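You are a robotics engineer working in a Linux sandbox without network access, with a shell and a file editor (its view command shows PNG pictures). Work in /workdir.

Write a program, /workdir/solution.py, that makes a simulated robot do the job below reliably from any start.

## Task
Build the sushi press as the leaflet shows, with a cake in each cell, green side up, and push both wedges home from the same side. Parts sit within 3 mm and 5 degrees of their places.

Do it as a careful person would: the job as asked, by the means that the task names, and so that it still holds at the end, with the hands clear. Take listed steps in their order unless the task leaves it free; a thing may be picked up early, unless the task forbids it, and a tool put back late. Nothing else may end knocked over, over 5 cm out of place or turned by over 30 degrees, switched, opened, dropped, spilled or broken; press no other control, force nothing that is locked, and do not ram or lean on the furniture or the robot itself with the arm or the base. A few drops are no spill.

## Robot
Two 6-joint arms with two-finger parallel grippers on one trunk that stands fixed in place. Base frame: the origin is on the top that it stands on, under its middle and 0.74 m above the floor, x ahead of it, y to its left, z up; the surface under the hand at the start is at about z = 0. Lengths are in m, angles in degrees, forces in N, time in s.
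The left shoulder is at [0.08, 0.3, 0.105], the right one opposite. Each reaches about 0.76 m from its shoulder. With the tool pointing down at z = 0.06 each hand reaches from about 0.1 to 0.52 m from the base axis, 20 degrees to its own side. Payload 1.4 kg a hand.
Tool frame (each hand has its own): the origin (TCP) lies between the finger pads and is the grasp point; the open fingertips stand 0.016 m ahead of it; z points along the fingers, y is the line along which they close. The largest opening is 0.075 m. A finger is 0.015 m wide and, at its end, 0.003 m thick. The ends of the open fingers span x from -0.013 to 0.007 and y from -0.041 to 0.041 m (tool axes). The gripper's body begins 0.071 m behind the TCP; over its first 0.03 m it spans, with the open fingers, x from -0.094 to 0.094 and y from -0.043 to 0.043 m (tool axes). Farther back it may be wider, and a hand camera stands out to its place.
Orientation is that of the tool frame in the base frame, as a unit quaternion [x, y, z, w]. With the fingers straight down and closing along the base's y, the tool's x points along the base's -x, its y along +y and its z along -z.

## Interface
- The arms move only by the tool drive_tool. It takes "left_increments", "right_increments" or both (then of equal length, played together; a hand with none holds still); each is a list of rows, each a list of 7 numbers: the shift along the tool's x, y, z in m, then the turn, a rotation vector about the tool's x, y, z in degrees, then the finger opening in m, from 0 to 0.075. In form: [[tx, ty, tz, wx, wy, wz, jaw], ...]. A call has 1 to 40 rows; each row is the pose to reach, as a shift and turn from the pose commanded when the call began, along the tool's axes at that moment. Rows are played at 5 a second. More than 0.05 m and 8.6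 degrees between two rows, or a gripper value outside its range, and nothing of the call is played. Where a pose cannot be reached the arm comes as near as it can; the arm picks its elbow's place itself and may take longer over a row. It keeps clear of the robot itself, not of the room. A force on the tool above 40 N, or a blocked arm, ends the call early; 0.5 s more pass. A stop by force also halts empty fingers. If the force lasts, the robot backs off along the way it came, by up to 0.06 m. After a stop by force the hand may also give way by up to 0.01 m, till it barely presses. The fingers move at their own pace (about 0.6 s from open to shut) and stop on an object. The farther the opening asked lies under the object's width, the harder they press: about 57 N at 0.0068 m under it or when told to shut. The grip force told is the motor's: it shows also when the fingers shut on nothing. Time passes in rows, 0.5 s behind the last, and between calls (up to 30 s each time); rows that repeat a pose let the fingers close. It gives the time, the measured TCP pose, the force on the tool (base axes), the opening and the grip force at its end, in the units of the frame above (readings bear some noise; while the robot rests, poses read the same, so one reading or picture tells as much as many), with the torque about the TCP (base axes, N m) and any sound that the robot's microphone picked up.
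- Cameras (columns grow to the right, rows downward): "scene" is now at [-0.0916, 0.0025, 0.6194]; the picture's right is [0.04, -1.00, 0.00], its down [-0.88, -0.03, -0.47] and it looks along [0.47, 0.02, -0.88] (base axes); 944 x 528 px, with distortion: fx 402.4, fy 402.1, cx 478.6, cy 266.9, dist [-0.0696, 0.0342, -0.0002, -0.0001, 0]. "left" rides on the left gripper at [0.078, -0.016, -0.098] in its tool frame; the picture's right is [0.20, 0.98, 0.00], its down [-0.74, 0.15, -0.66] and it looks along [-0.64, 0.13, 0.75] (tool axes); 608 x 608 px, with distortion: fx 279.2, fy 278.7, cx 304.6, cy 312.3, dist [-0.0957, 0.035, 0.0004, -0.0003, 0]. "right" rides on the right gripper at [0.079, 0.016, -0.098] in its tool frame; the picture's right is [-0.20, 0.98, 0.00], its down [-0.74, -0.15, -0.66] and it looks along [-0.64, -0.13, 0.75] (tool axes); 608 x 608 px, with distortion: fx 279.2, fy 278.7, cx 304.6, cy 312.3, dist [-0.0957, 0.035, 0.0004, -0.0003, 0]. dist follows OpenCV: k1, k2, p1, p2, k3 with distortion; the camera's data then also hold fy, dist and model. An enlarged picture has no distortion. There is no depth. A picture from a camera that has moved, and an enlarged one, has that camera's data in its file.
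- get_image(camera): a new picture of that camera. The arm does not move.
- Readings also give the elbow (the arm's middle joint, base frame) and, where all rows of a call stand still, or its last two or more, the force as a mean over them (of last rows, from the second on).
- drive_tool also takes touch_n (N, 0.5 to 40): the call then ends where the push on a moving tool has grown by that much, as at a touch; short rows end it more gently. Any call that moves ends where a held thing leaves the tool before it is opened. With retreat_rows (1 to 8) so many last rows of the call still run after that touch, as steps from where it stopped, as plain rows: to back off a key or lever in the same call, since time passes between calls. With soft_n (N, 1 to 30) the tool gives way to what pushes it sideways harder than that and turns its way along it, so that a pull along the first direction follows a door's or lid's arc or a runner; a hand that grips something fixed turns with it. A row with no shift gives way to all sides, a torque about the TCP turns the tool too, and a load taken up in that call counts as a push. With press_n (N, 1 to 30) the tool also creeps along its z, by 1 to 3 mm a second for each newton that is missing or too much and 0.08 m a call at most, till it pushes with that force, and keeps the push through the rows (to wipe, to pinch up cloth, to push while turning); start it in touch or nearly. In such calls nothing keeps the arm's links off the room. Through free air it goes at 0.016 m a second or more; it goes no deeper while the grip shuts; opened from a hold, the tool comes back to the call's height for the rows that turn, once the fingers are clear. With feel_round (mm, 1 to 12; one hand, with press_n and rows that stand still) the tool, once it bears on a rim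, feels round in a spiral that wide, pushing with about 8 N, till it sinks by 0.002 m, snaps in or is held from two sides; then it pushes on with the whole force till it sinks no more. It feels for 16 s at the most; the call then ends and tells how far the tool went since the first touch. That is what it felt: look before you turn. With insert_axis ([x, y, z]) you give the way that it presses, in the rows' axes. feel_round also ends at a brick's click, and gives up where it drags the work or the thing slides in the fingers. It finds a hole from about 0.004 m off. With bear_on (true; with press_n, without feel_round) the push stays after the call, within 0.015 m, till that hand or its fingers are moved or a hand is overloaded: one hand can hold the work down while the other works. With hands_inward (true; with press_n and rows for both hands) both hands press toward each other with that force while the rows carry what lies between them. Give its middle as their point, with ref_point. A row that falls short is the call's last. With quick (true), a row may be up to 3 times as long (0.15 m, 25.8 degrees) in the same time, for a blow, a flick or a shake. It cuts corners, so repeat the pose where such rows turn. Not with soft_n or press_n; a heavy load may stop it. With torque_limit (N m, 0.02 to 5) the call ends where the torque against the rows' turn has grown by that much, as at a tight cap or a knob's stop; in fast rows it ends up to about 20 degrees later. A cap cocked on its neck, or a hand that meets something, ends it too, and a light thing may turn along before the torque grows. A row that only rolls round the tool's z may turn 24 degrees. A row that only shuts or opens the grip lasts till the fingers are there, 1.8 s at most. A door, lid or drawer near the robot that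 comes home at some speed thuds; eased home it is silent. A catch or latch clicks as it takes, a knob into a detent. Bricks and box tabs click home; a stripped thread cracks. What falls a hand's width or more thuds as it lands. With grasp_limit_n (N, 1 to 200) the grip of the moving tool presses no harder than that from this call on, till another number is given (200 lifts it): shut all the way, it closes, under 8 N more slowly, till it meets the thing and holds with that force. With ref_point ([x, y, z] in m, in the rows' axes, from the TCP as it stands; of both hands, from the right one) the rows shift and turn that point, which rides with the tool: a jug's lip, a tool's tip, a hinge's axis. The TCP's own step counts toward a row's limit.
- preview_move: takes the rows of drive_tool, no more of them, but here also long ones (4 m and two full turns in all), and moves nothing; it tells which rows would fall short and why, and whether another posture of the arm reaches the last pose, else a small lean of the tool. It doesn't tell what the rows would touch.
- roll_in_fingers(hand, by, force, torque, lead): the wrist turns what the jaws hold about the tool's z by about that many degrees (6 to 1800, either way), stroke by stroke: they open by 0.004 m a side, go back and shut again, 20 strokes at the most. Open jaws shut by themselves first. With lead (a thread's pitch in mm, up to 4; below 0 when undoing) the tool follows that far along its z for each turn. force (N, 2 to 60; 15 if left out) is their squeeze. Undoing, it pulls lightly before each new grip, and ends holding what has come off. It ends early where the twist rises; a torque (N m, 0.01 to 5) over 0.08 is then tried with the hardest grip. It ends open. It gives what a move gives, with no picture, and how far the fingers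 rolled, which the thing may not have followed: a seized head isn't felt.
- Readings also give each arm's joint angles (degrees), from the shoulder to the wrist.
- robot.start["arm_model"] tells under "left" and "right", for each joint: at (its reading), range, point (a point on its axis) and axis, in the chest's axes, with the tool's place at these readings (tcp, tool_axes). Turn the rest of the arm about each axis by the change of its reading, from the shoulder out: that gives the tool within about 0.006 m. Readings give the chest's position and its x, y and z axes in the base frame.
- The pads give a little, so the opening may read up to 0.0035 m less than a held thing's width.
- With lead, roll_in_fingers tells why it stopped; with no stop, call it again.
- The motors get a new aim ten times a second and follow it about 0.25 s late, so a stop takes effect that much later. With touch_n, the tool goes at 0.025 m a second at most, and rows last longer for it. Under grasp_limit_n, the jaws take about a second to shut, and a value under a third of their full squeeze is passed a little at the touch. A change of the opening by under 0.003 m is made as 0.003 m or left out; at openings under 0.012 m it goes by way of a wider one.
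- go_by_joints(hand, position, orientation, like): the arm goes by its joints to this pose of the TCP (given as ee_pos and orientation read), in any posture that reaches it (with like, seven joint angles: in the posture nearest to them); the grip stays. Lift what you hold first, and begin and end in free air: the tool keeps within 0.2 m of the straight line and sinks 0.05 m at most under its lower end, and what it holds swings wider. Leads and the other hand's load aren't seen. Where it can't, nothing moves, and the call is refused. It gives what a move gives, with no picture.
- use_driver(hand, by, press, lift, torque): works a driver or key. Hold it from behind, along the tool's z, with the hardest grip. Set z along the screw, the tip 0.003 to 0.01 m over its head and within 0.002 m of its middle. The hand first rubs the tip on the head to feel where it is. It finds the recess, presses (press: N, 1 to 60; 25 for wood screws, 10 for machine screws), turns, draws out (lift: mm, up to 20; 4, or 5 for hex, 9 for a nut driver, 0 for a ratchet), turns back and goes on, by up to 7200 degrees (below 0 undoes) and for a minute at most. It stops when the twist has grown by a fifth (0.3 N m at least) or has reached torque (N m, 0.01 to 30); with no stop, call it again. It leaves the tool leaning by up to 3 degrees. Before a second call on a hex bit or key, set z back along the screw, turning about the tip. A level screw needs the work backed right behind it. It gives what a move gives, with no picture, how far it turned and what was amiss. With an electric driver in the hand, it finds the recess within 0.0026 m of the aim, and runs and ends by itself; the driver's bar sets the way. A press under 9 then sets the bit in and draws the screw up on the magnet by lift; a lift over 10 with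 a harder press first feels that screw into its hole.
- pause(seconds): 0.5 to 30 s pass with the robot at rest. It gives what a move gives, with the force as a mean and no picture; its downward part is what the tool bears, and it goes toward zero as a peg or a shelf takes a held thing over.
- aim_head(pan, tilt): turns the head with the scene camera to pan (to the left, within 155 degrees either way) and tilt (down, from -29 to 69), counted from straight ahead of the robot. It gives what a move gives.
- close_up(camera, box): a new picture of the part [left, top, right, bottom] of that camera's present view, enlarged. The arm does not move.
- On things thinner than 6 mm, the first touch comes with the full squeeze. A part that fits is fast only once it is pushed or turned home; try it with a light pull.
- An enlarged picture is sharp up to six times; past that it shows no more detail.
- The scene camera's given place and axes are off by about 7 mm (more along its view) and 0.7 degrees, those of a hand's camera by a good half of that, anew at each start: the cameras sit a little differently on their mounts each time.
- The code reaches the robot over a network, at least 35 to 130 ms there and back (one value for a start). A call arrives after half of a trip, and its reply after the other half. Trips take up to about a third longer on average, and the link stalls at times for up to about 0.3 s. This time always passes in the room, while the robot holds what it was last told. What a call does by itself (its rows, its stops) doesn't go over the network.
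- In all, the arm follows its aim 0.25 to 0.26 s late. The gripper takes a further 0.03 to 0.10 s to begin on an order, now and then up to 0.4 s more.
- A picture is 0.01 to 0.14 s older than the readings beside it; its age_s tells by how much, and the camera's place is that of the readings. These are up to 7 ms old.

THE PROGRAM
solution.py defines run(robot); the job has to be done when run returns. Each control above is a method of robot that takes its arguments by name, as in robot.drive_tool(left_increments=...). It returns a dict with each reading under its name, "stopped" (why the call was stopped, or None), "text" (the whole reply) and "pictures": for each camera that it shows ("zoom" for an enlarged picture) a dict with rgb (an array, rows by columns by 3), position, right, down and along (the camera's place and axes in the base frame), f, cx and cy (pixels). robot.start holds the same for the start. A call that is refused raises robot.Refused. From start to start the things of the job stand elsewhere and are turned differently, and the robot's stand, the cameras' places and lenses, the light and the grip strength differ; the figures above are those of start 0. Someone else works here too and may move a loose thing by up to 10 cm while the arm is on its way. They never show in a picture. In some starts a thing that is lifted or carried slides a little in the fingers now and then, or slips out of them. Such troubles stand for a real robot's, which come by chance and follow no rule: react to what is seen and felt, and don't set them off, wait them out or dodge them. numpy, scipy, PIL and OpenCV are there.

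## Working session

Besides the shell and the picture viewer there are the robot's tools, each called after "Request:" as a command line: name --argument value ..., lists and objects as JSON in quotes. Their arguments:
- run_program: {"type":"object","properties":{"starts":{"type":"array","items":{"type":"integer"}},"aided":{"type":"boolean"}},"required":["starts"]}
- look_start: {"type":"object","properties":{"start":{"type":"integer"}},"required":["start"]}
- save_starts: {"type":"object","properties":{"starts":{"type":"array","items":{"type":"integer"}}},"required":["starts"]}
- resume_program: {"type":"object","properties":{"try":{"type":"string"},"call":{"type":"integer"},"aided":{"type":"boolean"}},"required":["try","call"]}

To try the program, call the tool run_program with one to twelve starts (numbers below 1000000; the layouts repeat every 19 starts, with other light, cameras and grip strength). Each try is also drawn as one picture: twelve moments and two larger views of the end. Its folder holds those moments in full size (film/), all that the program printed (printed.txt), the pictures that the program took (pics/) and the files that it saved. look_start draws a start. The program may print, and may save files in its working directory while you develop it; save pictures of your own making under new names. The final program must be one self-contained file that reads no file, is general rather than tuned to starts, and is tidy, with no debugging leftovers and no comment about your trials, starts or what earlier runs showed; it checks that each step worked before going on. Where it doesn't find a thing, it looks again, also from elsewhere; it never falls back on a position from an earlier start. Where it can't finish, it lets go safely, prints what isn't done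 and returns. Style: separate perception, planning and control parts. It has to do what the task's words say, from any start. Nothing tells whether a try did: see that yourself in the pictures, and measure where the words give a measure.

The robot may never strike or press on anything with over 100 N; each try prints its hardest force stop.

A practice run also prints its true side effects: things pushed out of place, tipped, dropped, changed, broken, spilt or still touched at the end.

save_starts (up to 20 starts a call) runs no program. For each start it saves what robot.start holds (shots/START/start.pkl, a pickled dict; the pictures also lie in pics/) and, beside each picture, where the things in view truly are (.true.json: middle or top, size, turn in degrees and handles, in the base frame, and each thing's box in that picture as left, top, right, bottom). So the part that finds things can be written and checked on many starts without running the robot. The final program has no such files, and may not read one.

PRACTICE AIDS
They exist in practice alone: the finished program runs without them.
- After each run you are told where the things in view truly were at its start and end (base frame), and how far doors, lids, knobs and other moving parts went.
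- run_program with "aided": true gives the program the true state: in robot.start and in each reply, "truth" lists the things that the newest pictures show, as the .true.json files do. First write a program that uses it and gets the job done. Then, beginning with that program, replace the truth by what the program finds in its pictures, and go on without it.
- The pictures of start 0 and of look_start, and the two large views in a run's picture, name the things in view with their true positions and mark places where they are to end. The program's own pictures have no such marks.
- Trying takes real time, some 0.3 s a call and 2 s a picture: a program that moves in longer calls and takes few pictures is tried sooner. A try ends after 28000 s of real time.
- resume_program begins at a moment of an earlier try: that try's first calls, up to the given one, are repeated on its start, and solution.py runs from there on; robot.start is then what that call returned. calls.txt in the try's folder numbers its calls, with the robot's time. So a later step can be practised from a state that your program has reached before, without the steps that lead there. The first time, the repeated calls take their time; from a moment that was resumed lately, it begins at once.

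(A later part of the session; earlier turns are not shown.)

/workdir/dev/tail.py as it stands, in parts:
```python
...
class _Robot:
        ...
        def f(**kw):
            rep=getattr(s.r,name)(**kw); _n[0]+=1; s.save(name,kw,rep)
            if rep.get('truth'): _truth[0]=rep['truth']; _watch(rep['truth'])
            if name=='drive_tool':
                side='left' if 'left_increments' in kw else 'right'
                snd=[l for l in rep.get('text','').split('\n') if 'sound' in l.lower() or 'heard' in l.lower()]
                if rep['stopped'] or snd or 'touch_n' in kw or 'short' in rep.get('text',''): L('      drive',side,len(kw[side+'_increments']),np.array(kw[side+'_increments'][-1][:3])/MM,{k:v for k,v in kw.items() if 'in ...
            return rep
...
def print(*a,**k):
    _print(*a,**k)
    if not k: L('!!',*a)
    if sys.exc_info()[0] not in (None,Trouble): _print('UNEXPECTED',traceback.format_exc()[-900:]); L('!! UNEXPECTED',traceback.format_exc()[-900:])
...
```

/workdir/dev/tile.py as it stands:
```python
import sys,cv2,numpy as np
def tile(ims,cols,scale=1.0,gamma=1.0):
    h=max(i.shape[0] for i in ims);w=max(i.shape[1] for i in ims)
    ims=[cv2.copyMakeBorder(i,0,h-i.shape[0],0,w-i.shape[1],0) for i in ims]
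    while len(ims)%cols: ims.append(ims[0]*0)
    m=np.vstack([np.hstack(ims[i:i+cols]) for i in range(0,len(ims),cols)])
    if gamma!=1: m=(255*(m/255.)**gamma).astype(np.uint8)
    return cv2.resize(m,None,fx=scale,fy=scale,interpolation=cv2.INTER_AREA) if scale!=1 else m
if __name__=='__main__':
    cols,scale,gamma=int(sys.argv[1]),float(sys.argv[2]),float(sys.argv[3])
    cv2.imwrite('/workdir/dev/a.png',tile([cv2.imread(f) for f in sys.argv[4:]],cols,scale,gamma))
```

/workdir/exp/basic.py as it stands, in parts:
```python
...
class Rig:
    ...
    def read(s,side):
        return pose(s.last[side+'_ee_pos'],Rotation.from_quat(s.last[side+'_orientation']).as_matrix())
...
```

Request:
resume_program --try "051_start46" --call 784 --aided true

```text
start 46: the program crashed; ended at 1627 s after 7 calls; force stops 0; side effects: none; picture: runs/052_start46/film.png
truly, at the start (base frame, m): sushi press base middle [0.376, -0.029, 0.07], turned -90.0 degrees; long mould wall middle [0.288, 0.273, 0.03], turned -86.0 degrees; thick end wall middle [0.489, 0.453, 0.005], turned -161.0 degrees; thin divider middle [0.444, 0.313, 0.027], turned 4.0 degrees; long mould wall middle [0.346, 0.277, 0.03], turned -86.0 degrees; thick end wall middle [0.18, 0.079, 0.019], turned 2.0 degrees; thin divider middle [0.448, 0.253, 0.027], turned 4.0 degrees; knotweed sushi cake middle [0.206, -0.125, 0.015], turned 129.0 degrees; knotweed sushi cake middle [0.219, -0.292, 0.023], turned 180.0 degrees; knotweed sushi cake middle [0.436, -0.223, 0.023], turned 15.0 degrees; pressing lid middle [0.343, -0.304, 0.027], turned -90.0 degrees; cross bar middle [0.418, -0.518, 0.007], turned 6.0 degrees; wedge middle [0.233, -0.186, 0.01], turned 85.0 degrees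; wedge middle [0.483, -0.435, 0.018], turned -126.0 degrees; sushi mould board middle [0.388, 0.28, 0.008], turned -86.0 degrees; sushi cake board middle [0.365, -0.342, 0.004], turned -90.0 degrees
truly, at the end (base frame, m): sushi press base middle [0.376, -0.029, 0.07], turned -90.0 degrees; long mould wall middle [0.409, -0.029, 0.044], turned -90.0 degrees; thick end wall middle [0.376, 0.057, 0.047], turned -180.0 degrees; thin divider middle [0.376, -0.002, 0.047], turned 0.0 degrees; long mould wall middle [0.343, -0.029, 0.044], turned 90.0 degrees; thick end wall middle [0.377, -0.115, 0.047], turned 0.0 degrees; thin divider middle [0.189, -0.034, 0.003], turned 0.0 degrees; knotweed sushi cake middle [0.206, -0.125, 0.015], turned 129.0 degrees; knotweed sushi cake middle [0.219, -0.292, 0.023], turned 180.0 degrees; knotweed sushi cake middle [0.436, -0.223, 0.023], turned 15.0 degrees; pressing lid middle [0.343, -0.304, 0.027], turned -90.0 degrees; cross bar middle [0.418, -0.518, 0.007], turned 6.0 degrees; wedge middle [0.233, -0.186, 0.01], turned 85.0 degrees; wedge middle [0.483, -0.435, 0.018], turned -126.0 degrees; blue tea bowl middle [0.027, -0.77, 0.023], turned -90.0 degrees; blue tea bowl middle [0.123, -0.738, 0.023], turned -90.0 degrees
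                                                                                      ~^^^^^^^^^^^^^^^^^^^^^^^^^^^^^^^^^^^^^^^^^^^^^^^
  File "solution.py", line 3255, in L
    print('%4.0f %4.0f #%d'%(time.time()-_t0,_job[0].rig.readings.get('time_s',0) if _job[0] else 0,_n[0]),*a,file=_log,flush=True)
    ~~~~~^^^^^^^^^^^^^^^^^^^^^^^^^^^^^^^^^^^^^^^^^^^^^^^^^^^^^^^^^^^^^^^^^^^^^^^^^^^^^^^^^^^^^^^^^^^^^^^^^^^^^^^^^^^^^^^^^^^^^^^^^^
  File "solution.py", line 3377, in print
    if sys.exc_info()[0] not in (None,Trouble): _print('UNEXPECTED',traceback.format_exc()[-900:]); L('!! UNEXPECTED',traceback.format_exc()[-900:])
                                                                    ~~~~~~~~~~~~~~~~~~~~^^
    return "".join(format_exception(sys.exception(), limit=limit, chain=chain))
                   ~~~~~~~~~~~~~~~~^^^^^^^^^^^^^^^^^^^^^^^^^^^^^^^^^^^^^^^^^^^
    te = TracebackException(type(value), value, tb, limit=limit, compact=True)
    self.stack = StackSummary._extract_from_extended_frame_gen(
                 ~~~~~~~~~~~~~~~~~~~~~~~~~~~~~~~~~~~~~~~~~~~~~^
        _walk_tb_with_full_positions(exc_traceback),
        ^^^^^^^^^^^^^^^^^^^^^^^^^^^^^^^^^^^^^^^^^^^^
        limit=limit, lookup_lines=lookup_lines,
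        ^^^^^^^^^^^^^^^^^^^^^^^^^^^^^^^^^^^^^^^
        capture_locals=capture_locals)
        ^^^^^^^^^^^^^^^^^^^^^^^^^^^^^^
    f.line
    self._set_lines()
    ~~~~~~~~~~~~~~~^^
    line = linecache.getline(self.filename, lineno).rstrip()
           ~~~~~~~~~~~~~~~~~^^^^^^^^^^^^^^^^^^^^^^^
    lines = getlines(filename, module_globals)
RecursionError: maximum recursion depth exceeded
```

```bash
cd /workdir && head -c 2500 runs/052_start46/printed.txt; head -20 runs/052_start46/dev.txt | cut -c1-200
```

```text
The right divider: only integers, slices (`:`), ellipsis (`...`), numpy.newaxis (`None`) and integer or boolean arrays are valid indices.
UNEXPECTED , line 3305, in g
    r=f(s,*a,**k)
  File "solution.py", line 2404, in hand_view
    return self._classified(arm.side, view, points is None)
           ~~~~~~~~~~~~~~~~^^^^^^^^^^^^^^^^^^^^^^^^^^^^^^^^
  File "solution.py", line 2381, in _classified
    view.classify(np.median(colours / colours[:, 1:2], axis=0) * np.median(colours[:, 1]), self.world.bodies)
    ~~~~~~~~~~~~~^^^^^^^^^^^^^^^^^^^^^^^^^^^^^^^^^^^^^^^^^^^^^^^^^^^^^^^^^^^^^^^^^^^^^^^^^^^^^^^^^^^^^^^^^^^^
  File "solution.py", line 486, in classify
    self.white, self.chances = white, material_chances(self.coarse, white)
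                                      ~~~~~~~~~~~~~~~~^^^^^^^^^^^^^^^^^^^^
  File "solution.py", line 440, in material_chances
    density[..., OTHER] = 2.0
    ~~~~~~~^^^^^^^^^^^^
IndexError: only integers, slices (`:`), ellipsis (`...`), numpy.newaxis (`None`) and integer or boolean arrays are valid indices

UNEXPECTED , line 3305, in g
    r=f(s,*a,**k)
  File "solution.py", line 2404, in hand_view
    return self._classified(arm.side, view, points is None)
           ~~~~~~~~~~~~~~~~^^^^^^^^^^^^^^^^^^^^^^^^^^^^^^^^
  File "solution.py", line 2381, in _classified
    view.classify(np.median(colours / colours[:, 1:2], axis=0) * np.median(colours[:, 1]), self.world.bodies)
    ~~~~~~~~~~~~~^^^^^^^^^^^^^^^^^^^^^^^^^^^^^^^^^^^^^^^^^^^^^^^^^^^^^^^^^^^^^^^^^^^^^^^^^^^^^^^^^^^^^^^^^^^^
  File "solution.py", line 486, in classify
    self.white, self.chances = white, material_chances(self.coarse, white)
                                      ~~~~~~~~~~~~~~~~^^^^^^^^^^^^^^^^^^^^
  File "solution.py", line 440, in material_chances
    density[..., OTHER] = 2.0
    ~~~~~~~^^^^^^^^^^^^
IndexError: only integers, slices (`:`), ellipsis (`...`), numpy.newaxis (`None`) and integer or boolean arrays are valid indices

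UNEXPECTED , line 3305, in g
    r=f(s,*a,**k)
  File "solution.py", line 2404, in hand_view
    return self._classified(arm.side, view, points is None)
           ~~~~~~~~~~~~~~~~^^^^^^^^^^^^^^^^^^^^^^^^^^^^^^^^
  File "solution.py", line 2381, in _classified
    view.classify(np.median(colours / colours[:, 1:2], axis=0) * np.median(colours[:, 1]), self.world.bodies)
    ~~~~~~~~~~~~~^^^^^^^^^^^^^^^^^^^^^^^^^^^^^^^^^^^^^^^^^^^^^^^^^^^^^^^^^^^^^^^^^^^^^^^^^^^^^^^^^^^^^^^^^^^^
  File "solution.py", line 486, in classify
    self.whit 482 1601 #784 PICK right divider left w38 tilt 0  jaw 56 g4.3 c0.7 drop None at [149.1 -33.2  19. ] 
 489 1627 #791 !! The right divider: only integers, slices (`:`), ellipsis (`...`), numpy.newaxis (`None`) and integer or boolean arrays are valid indices.
 489 1627 #791 !! UNEXPECTED , line 3305, in g
    r=f(s,*a,**k)
  File "solution.py", line 2404, in hand_view
    return self._classified(arm.side, view, points is None)
           ~~~~~~~~~~~~~~~~^^^^^^^^^^^^^^^^^^^^^^^^^^^^^^^^
  File "solution.py", line 2381, in _classified
    view.classify(np.median(colours / colours[:, 1:2], axis=0) * np.median(colours[:, 1]), self.world.bodies)
    ~~~~~~~~~~~~~^^^^^^^^^^^^^^^^^^^^^^^^^^^^^^^^^^^^^^^^^^^^^^^^^^^^^^^^^^^^^^^^^^^^^^^^^^^^^^^^^^^^^^^^^^^^
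  File "solution.py", line 486, in classify
    self.white, self.chances = white, material_chances(self.coarse, white)
                                      ~~~~~~~~~~~~~~~~^^^^^^^^^^^^^^^^^^^^
  File "solution.py", line 440, in material_chances
    density[..., OTHER] = 2.0
    ~~~~~~~^^^^^^^^^^^^
IndexError: only integers, slices (`:`), ellipsis (`...`), numpy.newaxis (`None`) and integer or boolean arrays are valid indices

 489 1627 #791 !! UNEXPECTED , line 3305, in g
    r=f(s,*a,**k)
```

```bash
cd /workdir && sed -i 's/\bOTHER\b/OTHER_SIDE/g' src/40_kinematics.py src/54_routes.py src/56_handover.py && sed -i 's/    if sys.exc_info()\[0\] not in (None,Trouble): _print/    if not k and sys.exc_info()[0] not in (None,Trouble): _print/' dev/tail.py && cat mk.sh && cat > dev/dups.py <<'EOF'
import ast,glob,collections
src=''.join(open(f).read() for f in sorted(glob.glob('/workdir/src/*.py'))); t=ast.parse(src); c=collections.Counter()
for n in t.body:
    if isinstance(n,(ast.FunctionDef,ast.ClassDef)): c[n.name]+=1
    elif isinstance(n,ast.Assign):
        for x in n.targets:
            for y in ast.walk(x):
                if isinstance(y,ast.Name) and isinstance(y.ctx,ast.Store): c[y.id]+=1
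used=collections.Counter(n.id for n in ast.walk(t) if isinstance(n,ast.Name) and isinstance(n.ctx,ast.Load))
attrs=collections.Counter(n.attr for n in ast.walk(t) if isinstance(n,ast.Attribute) and isinstance(n.ctx,ast.Load))
d=[k for k,v in c.items() if v>1]; u=[k for k in c if not used[k] and k!='run']
m=[f'{n.name}.{f.name}' for n in t.body if isinstance(n,ast.ClassDef) for f in n.body if isinstance(f,ast.FunctionDef) and not attrs[f.name] and not f.name.startswith('__')]
if d or u or m: print('DUPLICATES',d,'UNUSED',u,m)
EOF
echo 'python3 /workdir/dev/dups.py' >> mk.sh; ./mk.sh src/*.py dev/tail.py
```

```text
#!/bin/bash
cat "$@" > /workdir/solution.py
```

Request:
resume_program --try "051_start46" --call 784 --aided true

```text
start 46: the program ran to its end; ended at 2251 s after 361 calls; force stops 0; side effects: none; picture: runs/053_start46/film.png
truly, at the start (base frame, m): sushi press base middle [0.376, -0.029, 0.07], turned -90.0 degrees; long mould wall middle [0.288, 0.273, 0.03], turned -86.0 degrees; thick end wall middle [0.489, 0.453, 0.005], turned -161.0 degrees; thin divider middle [0.444, 0.313, 0.027], turned 4.0 degrees; long mould wall middle [0.346, 0.277, 0.03], turned -86.0 degrees; thick end wall middle [0.18, 0.079, 0.019], turned 2.0 degrees; thin divider middle [0.448, 0.253, 0.027], turned 4.0 degrees; knotweed sushi cake middle [0.206, -0.125, 0.015], turned 129.0 degrees; knotweed sushi cake middle [0.219, -0.292, 0.023], turned 180.0 degrees; knotweed sushi cake middle [0.436, -0.223, 0.023], turned 15.0 degrees; pressing lid middle [0.343, -0.304, 0.027], turned -90.0 degrees; cross bar middle [0.418, -0.518, 0.007], turned 6.0 degrees; wedge middle [0.233, -0.186, 0.01], turned 85.0 degrees; wedge middle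 [0.483, -0.435, 0.018], turned -126.0 degrees; sushi mould board middle [0.388, 0.28, 0.008], turned -86.0 degrees; sushi cake board middle [0.365, -0.342, 0.004], turned -90.0 degrees
truly, at the end (base frame, m): sushi press base middle [0.376, -0.029, 0.07], turned -90.0 degrees; long mould wall middle [0.409, -0.03, 0.044], turned -90.0 degrees; thick end wall middle [0.376, 0.056, 0.047], turned 180.0 degrees; thin divider middle [0.376, -0.002, 0.047], turned 0.0 degrees; long mould wall middle [0.343, -0.03, 0.044], turned 90.0 degrees; thick end wall middle [0.377, -0.116, 0.047], turned 0.0 degrees; thin divider middle [0.377, -0.058, 0.047], turned 180.0 degrees; knotweed sushi cake middle [0.377, -0.03, 0.043], turned 90.0 degrees; knotweed sushi cake middle [0.376, 0.024, 0.043], turned 89.0 degrees; pressing lid middle [0.377, -0.03, 0.077], turned -90.0 degrees; cross bar middle [0.376, -0.029, 0.103], turned 90.0 degrees; wedge middle [0.372, 0.092, 0.12], turned -90.0 degrees; wedge middle [0.371, -0.151, 0.12], turned -91.0 degrees; blue tea bowl middle [0.027, -0.77, 0.023], turned -90.0 degrees; blue tea bowl middle [0.123, -0.738, 0.023], turned -90.0 degrees; side-handled teapot middle [0.078, -0.853, 0.031], turned -90.0 degrees
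The press is built.
JUDGE OK wedges 0.2 -0.8
```

```bash
cd /workdir && awk '{n=substr($3,2)+0} n>=784 && n<=850' runs/053_start46/dev.txt | cut -c1-210 | head -50; ls runs/053_start46/ov | head -12
```

```text
  12 1601 #784 PICK right divider left w38 tilt 0  jaw 56 g4.3 c0.7 drop None at [149.1 -33.2  19. ] 
  20 1627 #791     loose divider True 0.50/251 moved [ 0.4 -0.2  0.1 -0.1  0.   0. ] cam [-0.4  1.2  0.7 -0.1  0.2  0.1] err [ 6.   0.7 -0.1] yaw 0/0 tilt 90/90
  21 1629 #793       drive left 4 [ 0.5 -0.6 21.1] {'touch_n': 5.0} F [0.2 0.9 0.9] w 57.0   
  21 1630 #793     feel_to left 1.2 [-0.   0.3  1.2] 0.1 deg
  21 1630 #794       drive left 2 [ 0.1 -0.1  4.1] {'touch_n': 5.0} F [0.4 0.8 1.3] w 57.0   
  21 1631 #794     feel_to left 0.8 [ 0.  -0.2  0.7] 0.3 deg
  22 1634 #796     shut {'grasp_limit_n': 40.0} w 36.9 N 36.8
  23 1635 #798     held True 0.79/187 moved [ 0.7  0.2 -0.6 -0.2 -0.1  0.2] w 36.9 err [ 5.1  0.  -0.1] yaw -0/0 tilt 89/90
  25 1635 #799     check False 0.75/1486 [0. 0. 0. 0. 0. 0.]
  28 1635 #800 PUT left w38 tilt 30 cam-high jaw 50 g0.0 c12.2 drop None at [120.6 116.1  94.5] HANDOVER to right w6 tilt 60  jaw 28 g0.6 c12.2 drop None at [176.4  81.3  96.2]
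  34 1645 #804     held True 0.76/196 moved [ 0.  -0.  -0.2 -0.  -0.2 -0.1] w 36.9 err [ 5.9 -1.1 -1.6] yaw -13/-13 tilt 61/61
  44 1661 #808     offered 0.86/242 hand by [-1.  -0.8 -2.7] err [ 6.9 -1.1 -1.6] yaw -13/-13 tilt 61/61
  46 1662 #810       drive right 7 [-0.8  1.  41.7] {'touch_n': 5.0} F [ 0.7 -0.4 -0.4] w 28.1   
  46 1665 #810     feel_to left 2.3 [-0.1 -1.3 -1.9] 0.3 deg
  46 1665 #811       drive right 2 [ 0.  -0.9  4.2] {'touch_n': 5.0} F [ 0.  -2.3 -0.7] w 28.1   
  46 1666 #811     feel_to left 0.6 [-0.3 -0.1 -0.4] 0.4 deg
  48 1669 #813     shut {'grasp_limit_n': 40.0} w 5.3 N 34.4
  60 1688 #820     held True 0.83/106 moved [-0.7  0.1 -0.3  0.2 -0.4  0.6] w 5.3 err [ 6.5 -1.8 -0.1] yaw -13/-13 tilt 61/61
  61 1688 #821     check False 0.77/1733 [0. 0. 0. 0. 0. 0.]
  63 1688 #822 PUT right w6 tilt 15 cam-low jaw 16 g0.0 c0.9 drop 0.0 at [366.5 -57.6  61.2]
  68 1699 #825     held True 0.83/106 moved [-0.1 -0.   0.  -0.1 -0.1 -0.2] w 5.3 err [ 6.8 -0.2  1.5] yaw -180/-180 tilt 0/0
  70 1702 #828     held True 0.81/106 moved [-0.  -0.  -0.  -0.1 -0.1  0.1] w 5.3 err [5.5 0.4 0.9] yaw -180/180 tilt 0/1
  71 1702 #828     press right True 0.67/1120 cam moved [ 0.1 -0.1 -0.9 -0.1  0.   0. ] mount [3.4 2.2 4.7] sd [0.6 0.8 1. ]
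  71 1702 #829       drive right 2 [-0.5 -0.3  1. ] {'touch_n': 8.0} F [-0.1  0.  -0.4] w 5.3   
  71 1704 #829     feel_to left 1.4 [-0.9  0.   1. ] 0.3 deg
  72 1704 #830     held True 0.82/106 moved [-0.  -0.  -0.   0.  -0.1  0. ] w 5.3 err [5.5 0.4 1.9] yaw 180/180 tilt 0/0
  73 1704 #830     press right True 0.66/1120 cam moved [ 0.2 -0.3 -0.3 -0.   0.  -0. ] mount [3.4 2.2 4.7] sd [0.6 0.8 1. ]
  74 1704 #831       drive right 2 [-0.4 -0.3  0.2] {'touch_n': 8.0} F [-1.5  0.   0.3] w 5.3   
  74 1706 #831     feel_to left 1.5 [-1.1  0.1  1. ] 0.3 deg
  74 1706 #832       drive right 4 [ 5.6  0.5 20.9] {'touch_n': 5.0} F [0.1 1.2 0.3] w 5.3   
  74 1707 #832     feel_to left 1.3 [-0.4  0.2  1.2] 0.3 deg
  75 1707 #833     held True 0.81/102 moved [0.  0.  0.  0.  0.2 0. ] w 5.3 err [5.4 0.3 1.6] yaw 180/180 tilt 0/0
  76 1707 #833     press right True 0.66/873 cam moved [ 0.1 -0.2  0.   0.  -0.1 -0. ] mount [3.4 2.1 4.6] sd [0.6 0.8 1. ]
  77 1707 #834       drive right 2 [-0.2 -0.1 -0.1] {'touch_n': 8.0} F [0.1 0.3 0.1] w 5.3   
  77 1709 #834     feel_to left 1.0 [-0.5  0.1  0.8] 0.5 deg
  78 1709 #835       drive right 3 [2.5 0.2 9.3] {'touch_n': 8.0} F [-0.5 -0.5 -0.2] w 5.3   
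  78 1710 #835     feel_to left 1.3 [-0.1 -0.4  1.2] 0.5 deg
  79 1710 #836     held True 0.81/93 moved [-0.  -0.1  0.   0.1 -0.1  0.1] w 5.3 err [ 5.5 -0.2  1. ] yaw 180/180 tilt 0/0
  80 1710 #837       drive right 4 [ 4.4  0.5 15.9] {'touch_n': 8.0} F [-0.5 -1.1  0.4] w 5.3 stopped in row 4 (right hand): the force on the tool changed by as muc  
  81 1712 #838       drive right 2 [-0.4  0.2  3.3] {'touch_n': 12.8} F [-1.7 -2.2  3.7] w 5.3   
  81 1713 #838     feel_to left 2.6 [-0.8 -0.8  2.3] 0.3 deg
  84 1716 #841     press right True 0.69/1051 cam moved [ 0.  -0.6  0.7 -0.2 -0.   0.1] mount [3.4 2.  4.6] sd [0.6 0.8 1. ]
  84 1716 #841     seated True 0.89/139 [ 0.4 -0.1  1.1] TRUE [1. 1. 0.] 0.4 deg err [5.5 0.1 1.1] yaw 180/180 tilt 0/0
  87 1716 #841 PICK middle cake left w50 tilt 15 cam-low jaw 68 g2.1 c0.0 drop None at [ 212.5 -124.8   32.9] 
  97 1747 #850     loose cake True 0.24/252 moved [ 0.9  1.5  0.1  0.1 -0.2 -0.3] cam [-0.3  0.4  0.5 -0.2  0.2  0. ] err [ 5.5 -1.  -0.2] yaw 130/129 tilt 0/0
1000_059_ends.jpg
1002_060_held.jpg
1002_061_press.jpg
1003_062_ends.jpg
1009_063_ends.jpg
1009_064_seated.jpg
1014_065_loose.jpg
1023_066_loose.jpg
1032_067_held.jpg
1036_068_held.jpg
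1047_069_loose.jpg
1054_070_held.jpg
```

```bash
cd /workdir && echo "/workdir/runs/051_start48 1189" > dev/resume.txt; python3 dev/tile.py 3 0.7 1 runs/053_start46/ov/804*.jpg runs/053_start46/ov/808*.jpg runs/053_start46/ov/820*.jpg
```

```text
(no output)
```

View /workdir/dev/a.png

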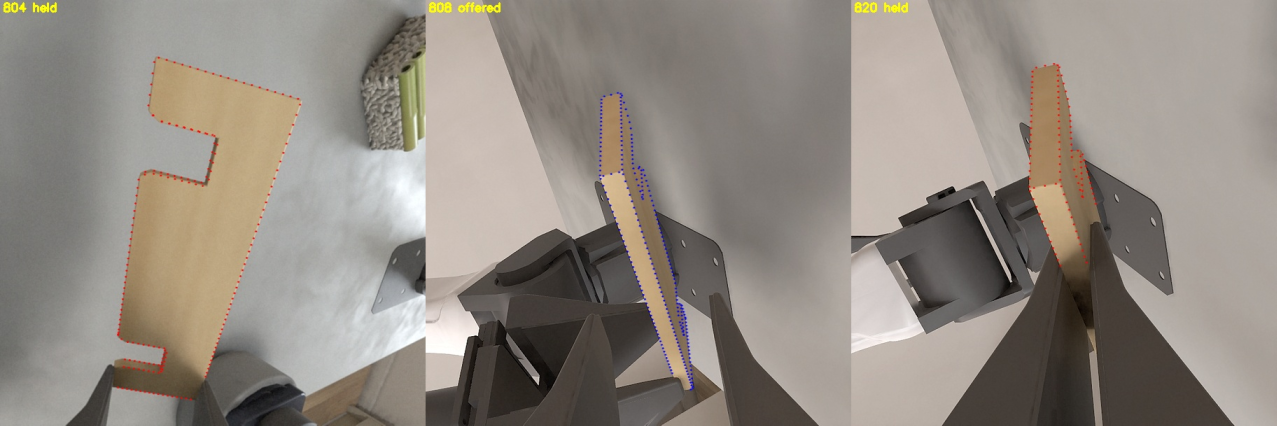

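Request:
resume_program --try "051_start48" --call 1189 --aided true

```text
start 48: the program ran to its end; ended at 2897 s after 209 calls; force stops 0; side effects: none; picture: runs/054_start48/film.png
truly, at the start (base frame, m): sushi press base middle [0.375, -0.14, 0.07], turned -90.0 degrees; long mould wall middle [0.265, 0.162, 0.03], turned -90.0 degrees; thick end wall middle [0.346, 0.386, 0.019], turned -3.0 degrees; thin divider middle [0.423, 0.192, 0.027], turned 0.0 degrees; long mould wall middle [0.323, 0.162, 0.03], turned -90.0 degrees; thick end wall middle [0.238, 0.159, 0.027], turned 95.0 degrees; thin divider middle [0.423, 0.132, 0.027], turned 0.0 degrees; knotweed sushi cake middle [0.221, -0.068, 0.015], turned 37.0 degrees; knotweed sushi cake middle [0.207, -0.251, 0.015], turned 107.0 degrees; knotweed sushi cake middle [0.074, -0.467, 0.015], turned 22.0 degrees; pressing lid middle [0.343, -0.404, 0.027], turned -90.0 degrees; cross bar middle [0.48, -0.62, 0.007], turned -145.0 degrees; wedge middle [0.43, -0.395, 0.018], turned -105.0 degrees; wedge middle [0.53, -0.299, 0.007], turned -83.0 degrees; sushi mould board middle [0.365, 0.162, 0.008], turned -90.0 degrees; sushi cake board middle [0.365, -0.442, 0.004], turned -90.0 degrees
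truly, at the end (base frame, m): sushi press base middle [0.375, -0.14, 0.07], turned -90.0 degrees; long mould wall middle [0.342, -0.14, 0.044], turned -90.0 degrees; thick end wall middle [0.375, -0.054, 0.047], turned 0.0 degrees; thin divider middle [0.375, -0.112, 0.047], turned 0.0 degrees; long mould wall middle [0.408, -0.14, 0.044], turned -90.0 degrees; thick end wall middle [0.375, -0.226, 0.047], turned 0.0 degrees; thin divider middle [0.375, -0.167, 0.047], turned 0.0 degrees; pressing lid middle [0.376, -0.14, 0.077], turned -90.0 degrees; cross bar middle [0.375, -0.141, 0.103], turned -90.0 degrees; wedge middle [0.371, -0.262, 0.12], turned -90.0 degrees; wedge middle [0.371, -0.018, 0.12], turned -90.0 degrees; blue tea bowl middle [0.027, -0.87, 0.023], turned -90.0 degrees; blue tea bowl middle [0.123, -0.838, 0.023], turned -90.0 degrees; sushi cake board middle [0.365, -0.442, 0.004], turned -90.0 degrees
The right wedge stuck short of its place.
The right wedge stuck short of its place.
The press is built.
JUDGE OK wedges 0.2 0.2
```

```bash
cd /workdir && grep "!!\|PICK\|PUT\|offered\|held\|shut" runs/054_start48/dev.txt | cut -c1-230 | head -30
```

```text
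 932 2526 #1189 PICK left wedge right w11 tilt 6  jaw 19 g3.7 c2.2 drop None at [ 519.6 -299.3   23.1] [-3.7 -4.8]
 945 2544 #1194 PICK left wedge right w20 tilt 11 cam-high jaw 25 g4.2 c3.1 drop None at [ 520.3 -331.8   26.6] [-0.9 -1.8]
 952 2561 #1204     shut {'grasp_limit_n': 40.0} w 18.9 N 36.1
 954 2562 #1206     held True 0.76/242 moved [ 0.3 -0.3  0.3  0.4 -0.2  1.1] w 18.9 err [-5.7 -5.8  0.4] yaw 115/134 tilt 91/90
 957 2562 #1207 PUT right w20 tilt 44 cam-low jaw 32 g0.0 c18.8 drop None at [166.9  98.5 104.4] HANDOVER to left w8 tilt 44 cam-high jaw 30 g2.0 c18.8 drop None at [132.8 101.9  87.2]
 965 2574 #1211     held True 0.74/245 moved [ 0.  -0.  -0.1  0.1  0.3 -0.4] w 18.9 err [-5.6 -1.7  0.3] yaw 105/104 tilt 49/48
 975 2591 #1216     offered 0.72/228 hand by [-1.   3.1 -0.2] err [-4.6 -1.7  0.3] yaw 105/104 tilt 49/48
 979 2597 #1221     shut {'grasp_limit_n': 40.0} w 6.8 N 44.7
 988 2611 #1226     held True 0.67/165 moved [ 0.8 -0.2  0.8 -0.5  0.5 -0. ] w 6.8 err [-3.5 -1.7  0.5] yaw 104/104 tilt 50/49
 990 2611 #1227 PUT left w8 tilt 16 cam-low jaw 24 g0.0 c0.3 drop None at [ 193.  -100.3   21.6]
 997 2621 #1231     held True 0.65/166 moved [ 0.1  0.   0.3 -0.   1.5 -0.1] w 6.8 err [-3.9 -2.7 -1.1] yaw 120/120 tilt 2/0
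1001 2631 #1238 PICK left wedge left w14 tilt 15 cam-low jaw 32 g0.7 c0.4 drop None at [216.2 -86.3  21. ] 
1008 2644 #1248     shut {'grasp_limit_n': 40.0} w 13.2 N 35.0
1010 2645 #1250     held True 0.79/61 moved [-1.6 -0.2 -0.2  0.3 -0.1 -0.1] w 13.2 err [-5.  -2.9  0.8] yaw 120/120 tilt 1/0
1011 2645 #1251 PUT left w14 tilt 15 cam-low jaw 24 g0.0 c0.1 drop 0.0035 at [336.9 -21.8 131.1]
1018 2656 #1255     held True 0.70/67 moved [ 0.7 -0.1  0.5  0.   0.3  0.4] w 13.1 err [-3.6 -4.2  1.8] yaw -91/-90 tilt 0/2
1021 2658 #1258     held True 0.70/67 moved [-0.4  0.2  0.9  0.   1.  -0.3] w 13.1 err [-3.6 -3.8  0. ] yaw -90/-90 tilt 1/2
1024 2662 #1261     held True 0.72/65 moved [ 0.1 -0.  -0.2 -0.  -0.4 -0. ] w 13.1 err [-5.  -4.2  1.7] yaw -90/-90 tilt 1/0
1034 2669 #1267 PICK right wedge right w14 tilt 15 cam-low jaw 32 g0.7 c0.3 drop None at [ 400.2 -393.9   29.6] 
1047 2696 #1278     shut {'grasp_limit_n': 40.0} w 13.2 N 33.7
1048 2697 #1280     held True 0.73/81 moved [-1.1 -0.  -0.2  0.2  1.   0.8] w 13.2 err [-5.6 -6.   0.8] yaw -106/-105 tilt 1/1
1051 2697 #1281 PUT right w14 tilt 16 cam-low jaw 24 g0.0 c0.2 drop 0.0035 at [ 336.2 -265.9  130.7]
1056 2704 #1285     held True 0.86/75 moved [-0.1 -0.1  0.1  0.   0.2 -0.1] w 13.2 err [-5.1 -3.7 -0.4] yaw -90/-89 tilt 0/0
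1059 2707 #1288     held True 0.80/75 moved [-0.   0.   0.1  0.  -0.1  0. ] w 13.2 err [-5.  -4.1 -0.8] yaw -91/-90 tilt 0/0
1063 2711 #1291     held True 0.81/75 moved [ 0.  -0.  -0.   0.   0.1  0. ] w 13.2 err [-3.9 -5.2 -1.8] yaw -91/-90 tilt 1/1
1064 2711 #1291 !! The right wedge stuck short of its place.
1069 2713 #1294     held True 0.81/74 moved [ 0.  -0.   0.  -0.  -0.  -0.1] w 13.2 err [-3.8 -3.5 -1.7] yaw -90/-90 tilt 0/1
1073 2718 #1298     held True 0.79/75 moved [-0. -0.  0.  0. -0.  0.] w 13.2 err [-3.5 -6.3 -1.5] yaw -90/-89 tilt 1/1
1074 2718 #1298 !! The right wedge stuck short of its place.
1078 2720 #1301     held True 0.79/75 moved [-0.   0.  -0.   0.   0.1  0. ] w 13.2 err [-3.8 -5.  -1.8] yaw -90/-89 tilt 1/1
```

```bash
cd /workdir && awk '{n=substr($3,2)+0} n>=1281 && n<=1312' runs/054_start48/dev.txt | cut -c1-200 | grep -v "drive"; ls runs/054_start48/ov | grep "^12[89]\|^130" | tr '\n' ' '
```

```text
1051 2697 #1281     check False 0.64/2582 [0. 0. 0. 0. 0. 0.]
1051 2697 #1281 PUT right w14 tilt 16 cam-low jaw 24 g0.0 c0.2 drop 0.0035 at [ 336.2 -265.9  130.7]
1056 2704 #1285     held True 0.86/75 moved [-0.1 -0.1  0.1  0.   0.2 -0.1] w 13.2 err [-5.1 -3.7 -0.4] yaw -90/-89 tilt 0/0
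1059 2707 #1288     held True 0.80/75 moved [-0.   0.   0.1  0.  -0.1  0. ] w 13.2 err [-5.  -4.1 -0.8] yaw -91/-90 tilt 0/0
1059 2707 #1288     press right True 0.69/505 cam moved [-0.4  0.3  1.1  0.3  0.2  0.2] mount [-1.4 -0.5 -2.3] sd [0.4 0.5 0.5]
1061 2709 #1289     feel_to left 0.5 [ 0.4 -0.  -0.4] 0.1 deg
1062 2711 #1290     feel_to left 4.1 [-4.  -0.3 -1.1] 0.8 deg
1063 2711 #1291     held True 0.81/75 moved [ 0.  -0.  -0.   0.   0.1  0. ] w 13.2 err [-3.9 -5.2 -1.8] yaw -91/-90 tilt 1/1
1064 2711 #1291     pushed True 0.68/417 wedge by [-0.   0.6 -0.1]
1064 2711 #1291 !! The right wedge stuck short of its place.
1067 2713 #1293     check False 0.64/2462 [0. 0. 0. 0. 0. 0.]
1069 2713 #1294     held True 0.81/74 moved [ 0.  -0.   0.  -0.  -0.  -0.1] w 13.2 err [-3.8 -3.5 -1.7] yaw -90/-90 tilt 0/1
1069 2713 #1294     press right True 0.72/435 cam moved [-0.2  0.3  0.3  0.  -0.1  0.1] mount [-1.4 -0.5 -2.2] sd [0.4 0.5 0.5]
1071 2716 #1295     feel_to left 1.6 [1.6 0.1 0. ] 0.2 deg
1071 2717 #1296     feel_to left 1.1 [ 1.  -0.3 -0.3] 0.3 deg
1072 2718 #1297     feel_to left 5.6 [-5.5 -0.3 -0.5] 1.2 deg
1073 2718 #1298     held True 0.79/75 moved [-0. -0.  0.  0. -0.  0.] w 13.2 err [-3.5 -6.3 -1.5] yaw -90/-89 tilt 1/1
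1074 2718 #1298     pushed True 0.69/398 wedge by [-0.2  1.4  0.1]
1074 2718 #1298 !! The right wedge stuck short of its place.
1077 2720 #1300     check False 0.64/2462 [0. 0. 0. 0. 0. 0.]
1078 2720 #1301     held True 0.79/75 moved [-0.   0.  -0.   0.   0.1  0. ] w 13.2 err [-3.8 -5.  -1.8] yaw -90/-89 tilt 1/1
1079 2720 #1301     press right True 0.72/408 cam moved [ 0.2 -0.1 -0.1  0.1  0.2 -0. ] mount [-1.4 -0.5 -2.2] sd [0.5 0.5 0.5]
1080 2723 #1302     feel_to left 3.1 [3.  0.9 0.1] 0.6 deg
1081 2724 #1303     feel_to left 1.6 [1.6 0.3 0.2] 0.6 deg
1081 2724 #1304     held True 0.82/75 moved [ 0.  -0.   0.  -0.  -0.1 -0.1] w 13.2 err [-3.9 -4.4 -2.1] yaw -90/-90 tilt 1/1
1082 2724 #1304     press right True 0.70/468 cam moved [ 0.1  0.4  0.2  0.  -0.1  0. ] mount [-1.4 -0.5 -2.1] sd [0.5 0.5 0.5]
1083 2726 #1305     feel_to left 1.9 [1.9 0.1 0.3] 0.3 deg
1083 2727 #1306     feel_to left 1.5 [ 1.5 -0.4  0.3] 0.3 deg
1084 2728 #1307     feel_to left 3.1 [-2.9 -0.9 -0.4] 0.6 deg
1085 2728 #1308     held True 0.83/73 moved [-0. -0. -0. -0.  0.  0.] w 13.2 err [-3.7 -5.7 -1.6] yaw -91/-90 tilt 1/0
1086 2728 #1308     pushed True 0.71/422 wedge by [ 0.   0.7 -0.1]
1087 2730 #1309     feel_to left 1.4 [-0.5 -0.6  1.2] 0.4 deg
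1089 2732 #1310     feel_to left 1.8 [-1.6 -0.7 -0. ] 0.6 deg
1280_017_held.jpg 1285_018_held.jpg 1288_019_held.jpg 1288_020_press.jpg 1291_021_held.jpg 1291_022_pushed.jpg 1294_023_held.jpg 1294_024_press.jpg 1298_025_held.jpg 1298_026_pushed.jpg 1301_027_held.jpg 1301_028_press.jpg 1304_029_held.jpg 1304_030_press.jpg 1308_031_held.jpg 1308_032_pushed.jpg 
```

```bash
cd /workdir && python3 dev/tile.py 3 0.7 1 runs/054_start48/ov/1291*pushed.jpg runs/054_start48/ov/1298*pushed.jpg runs/054_start48/ov/1308*pushed.jpg; awk '{n=substr($3,2)+0} n>=1289 && n<=1310' runs/054_start48/dev.txt | cut -c1-200 | grep "drive"
```

```text
1061 2707 #1289       drive right 2 [ 0.4  0.  -1.2] {'touch_n': 8.0} F [-0.1 -1.5 -0.2] w 13.2   
1062 2709 #1290       drive right 4 [-18.6  -0.6   7.3] {'touch_n': 5.0} F [-1.9  0.4 -0.9] w 13.2   
1070 2713 #1295       drive right 2 [ 0.4  0.6 -0.2] {'touch_n': 8.0} F [ 0.  -0.2  0.4] w 13.2   
1071 2716 #1296       drive right 2 [ 0.2 -0.  -0.1] {'touch_n': 8.0} F [1.4 0.8 1. ] w 13.2   
1072 2717 #1297       drive right 3 [-12.   -0.4   4.7] {'touch_n': 5.0} F [-5.8 -0.7 -0.6] w 13.2   
1080 2720 #1302       drive right 2 [ 0.4 -0.4 -1.9] {'touch_n': 8.0} F [-0.4 -0.4  0.2] w 13.2   
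1081 2723 #1303       drive right 2 [ 1.3 -0.4 -0.4] {'touch_n': 8.0} F [0.4 0.  0.1] w 13.2   
1083 2724 #1305       drive right 2 [0.5 0.2 0. ] {'touch_n': 8.0} F [1.2 0.8 0. ] w 13.2   
1083 2726 #1306       drive right 2 [ 0.8 -0.  -0.1] {'touch_n': 8.0} F [0.5 0.1 0.2] w 13.2   
1084 2727 #1307       drive right 3 [-11.9  -0.3   4.7] {'touch_n': 5.0} F [-2.2 -0.3 -2.6] w 13.2   
1087 2728 #1309       drive right 2 [-0.3  0.4  3.2] {'touch_n': 5.0} F [-1.  -0.7  0.4] w 13.2   
1089 2730 #1310       drive right 4 [-21.3  -0.6   7.1] {'touch_n': 5.0} F [-1.6  0.2 -1.9] w 13.2   
```

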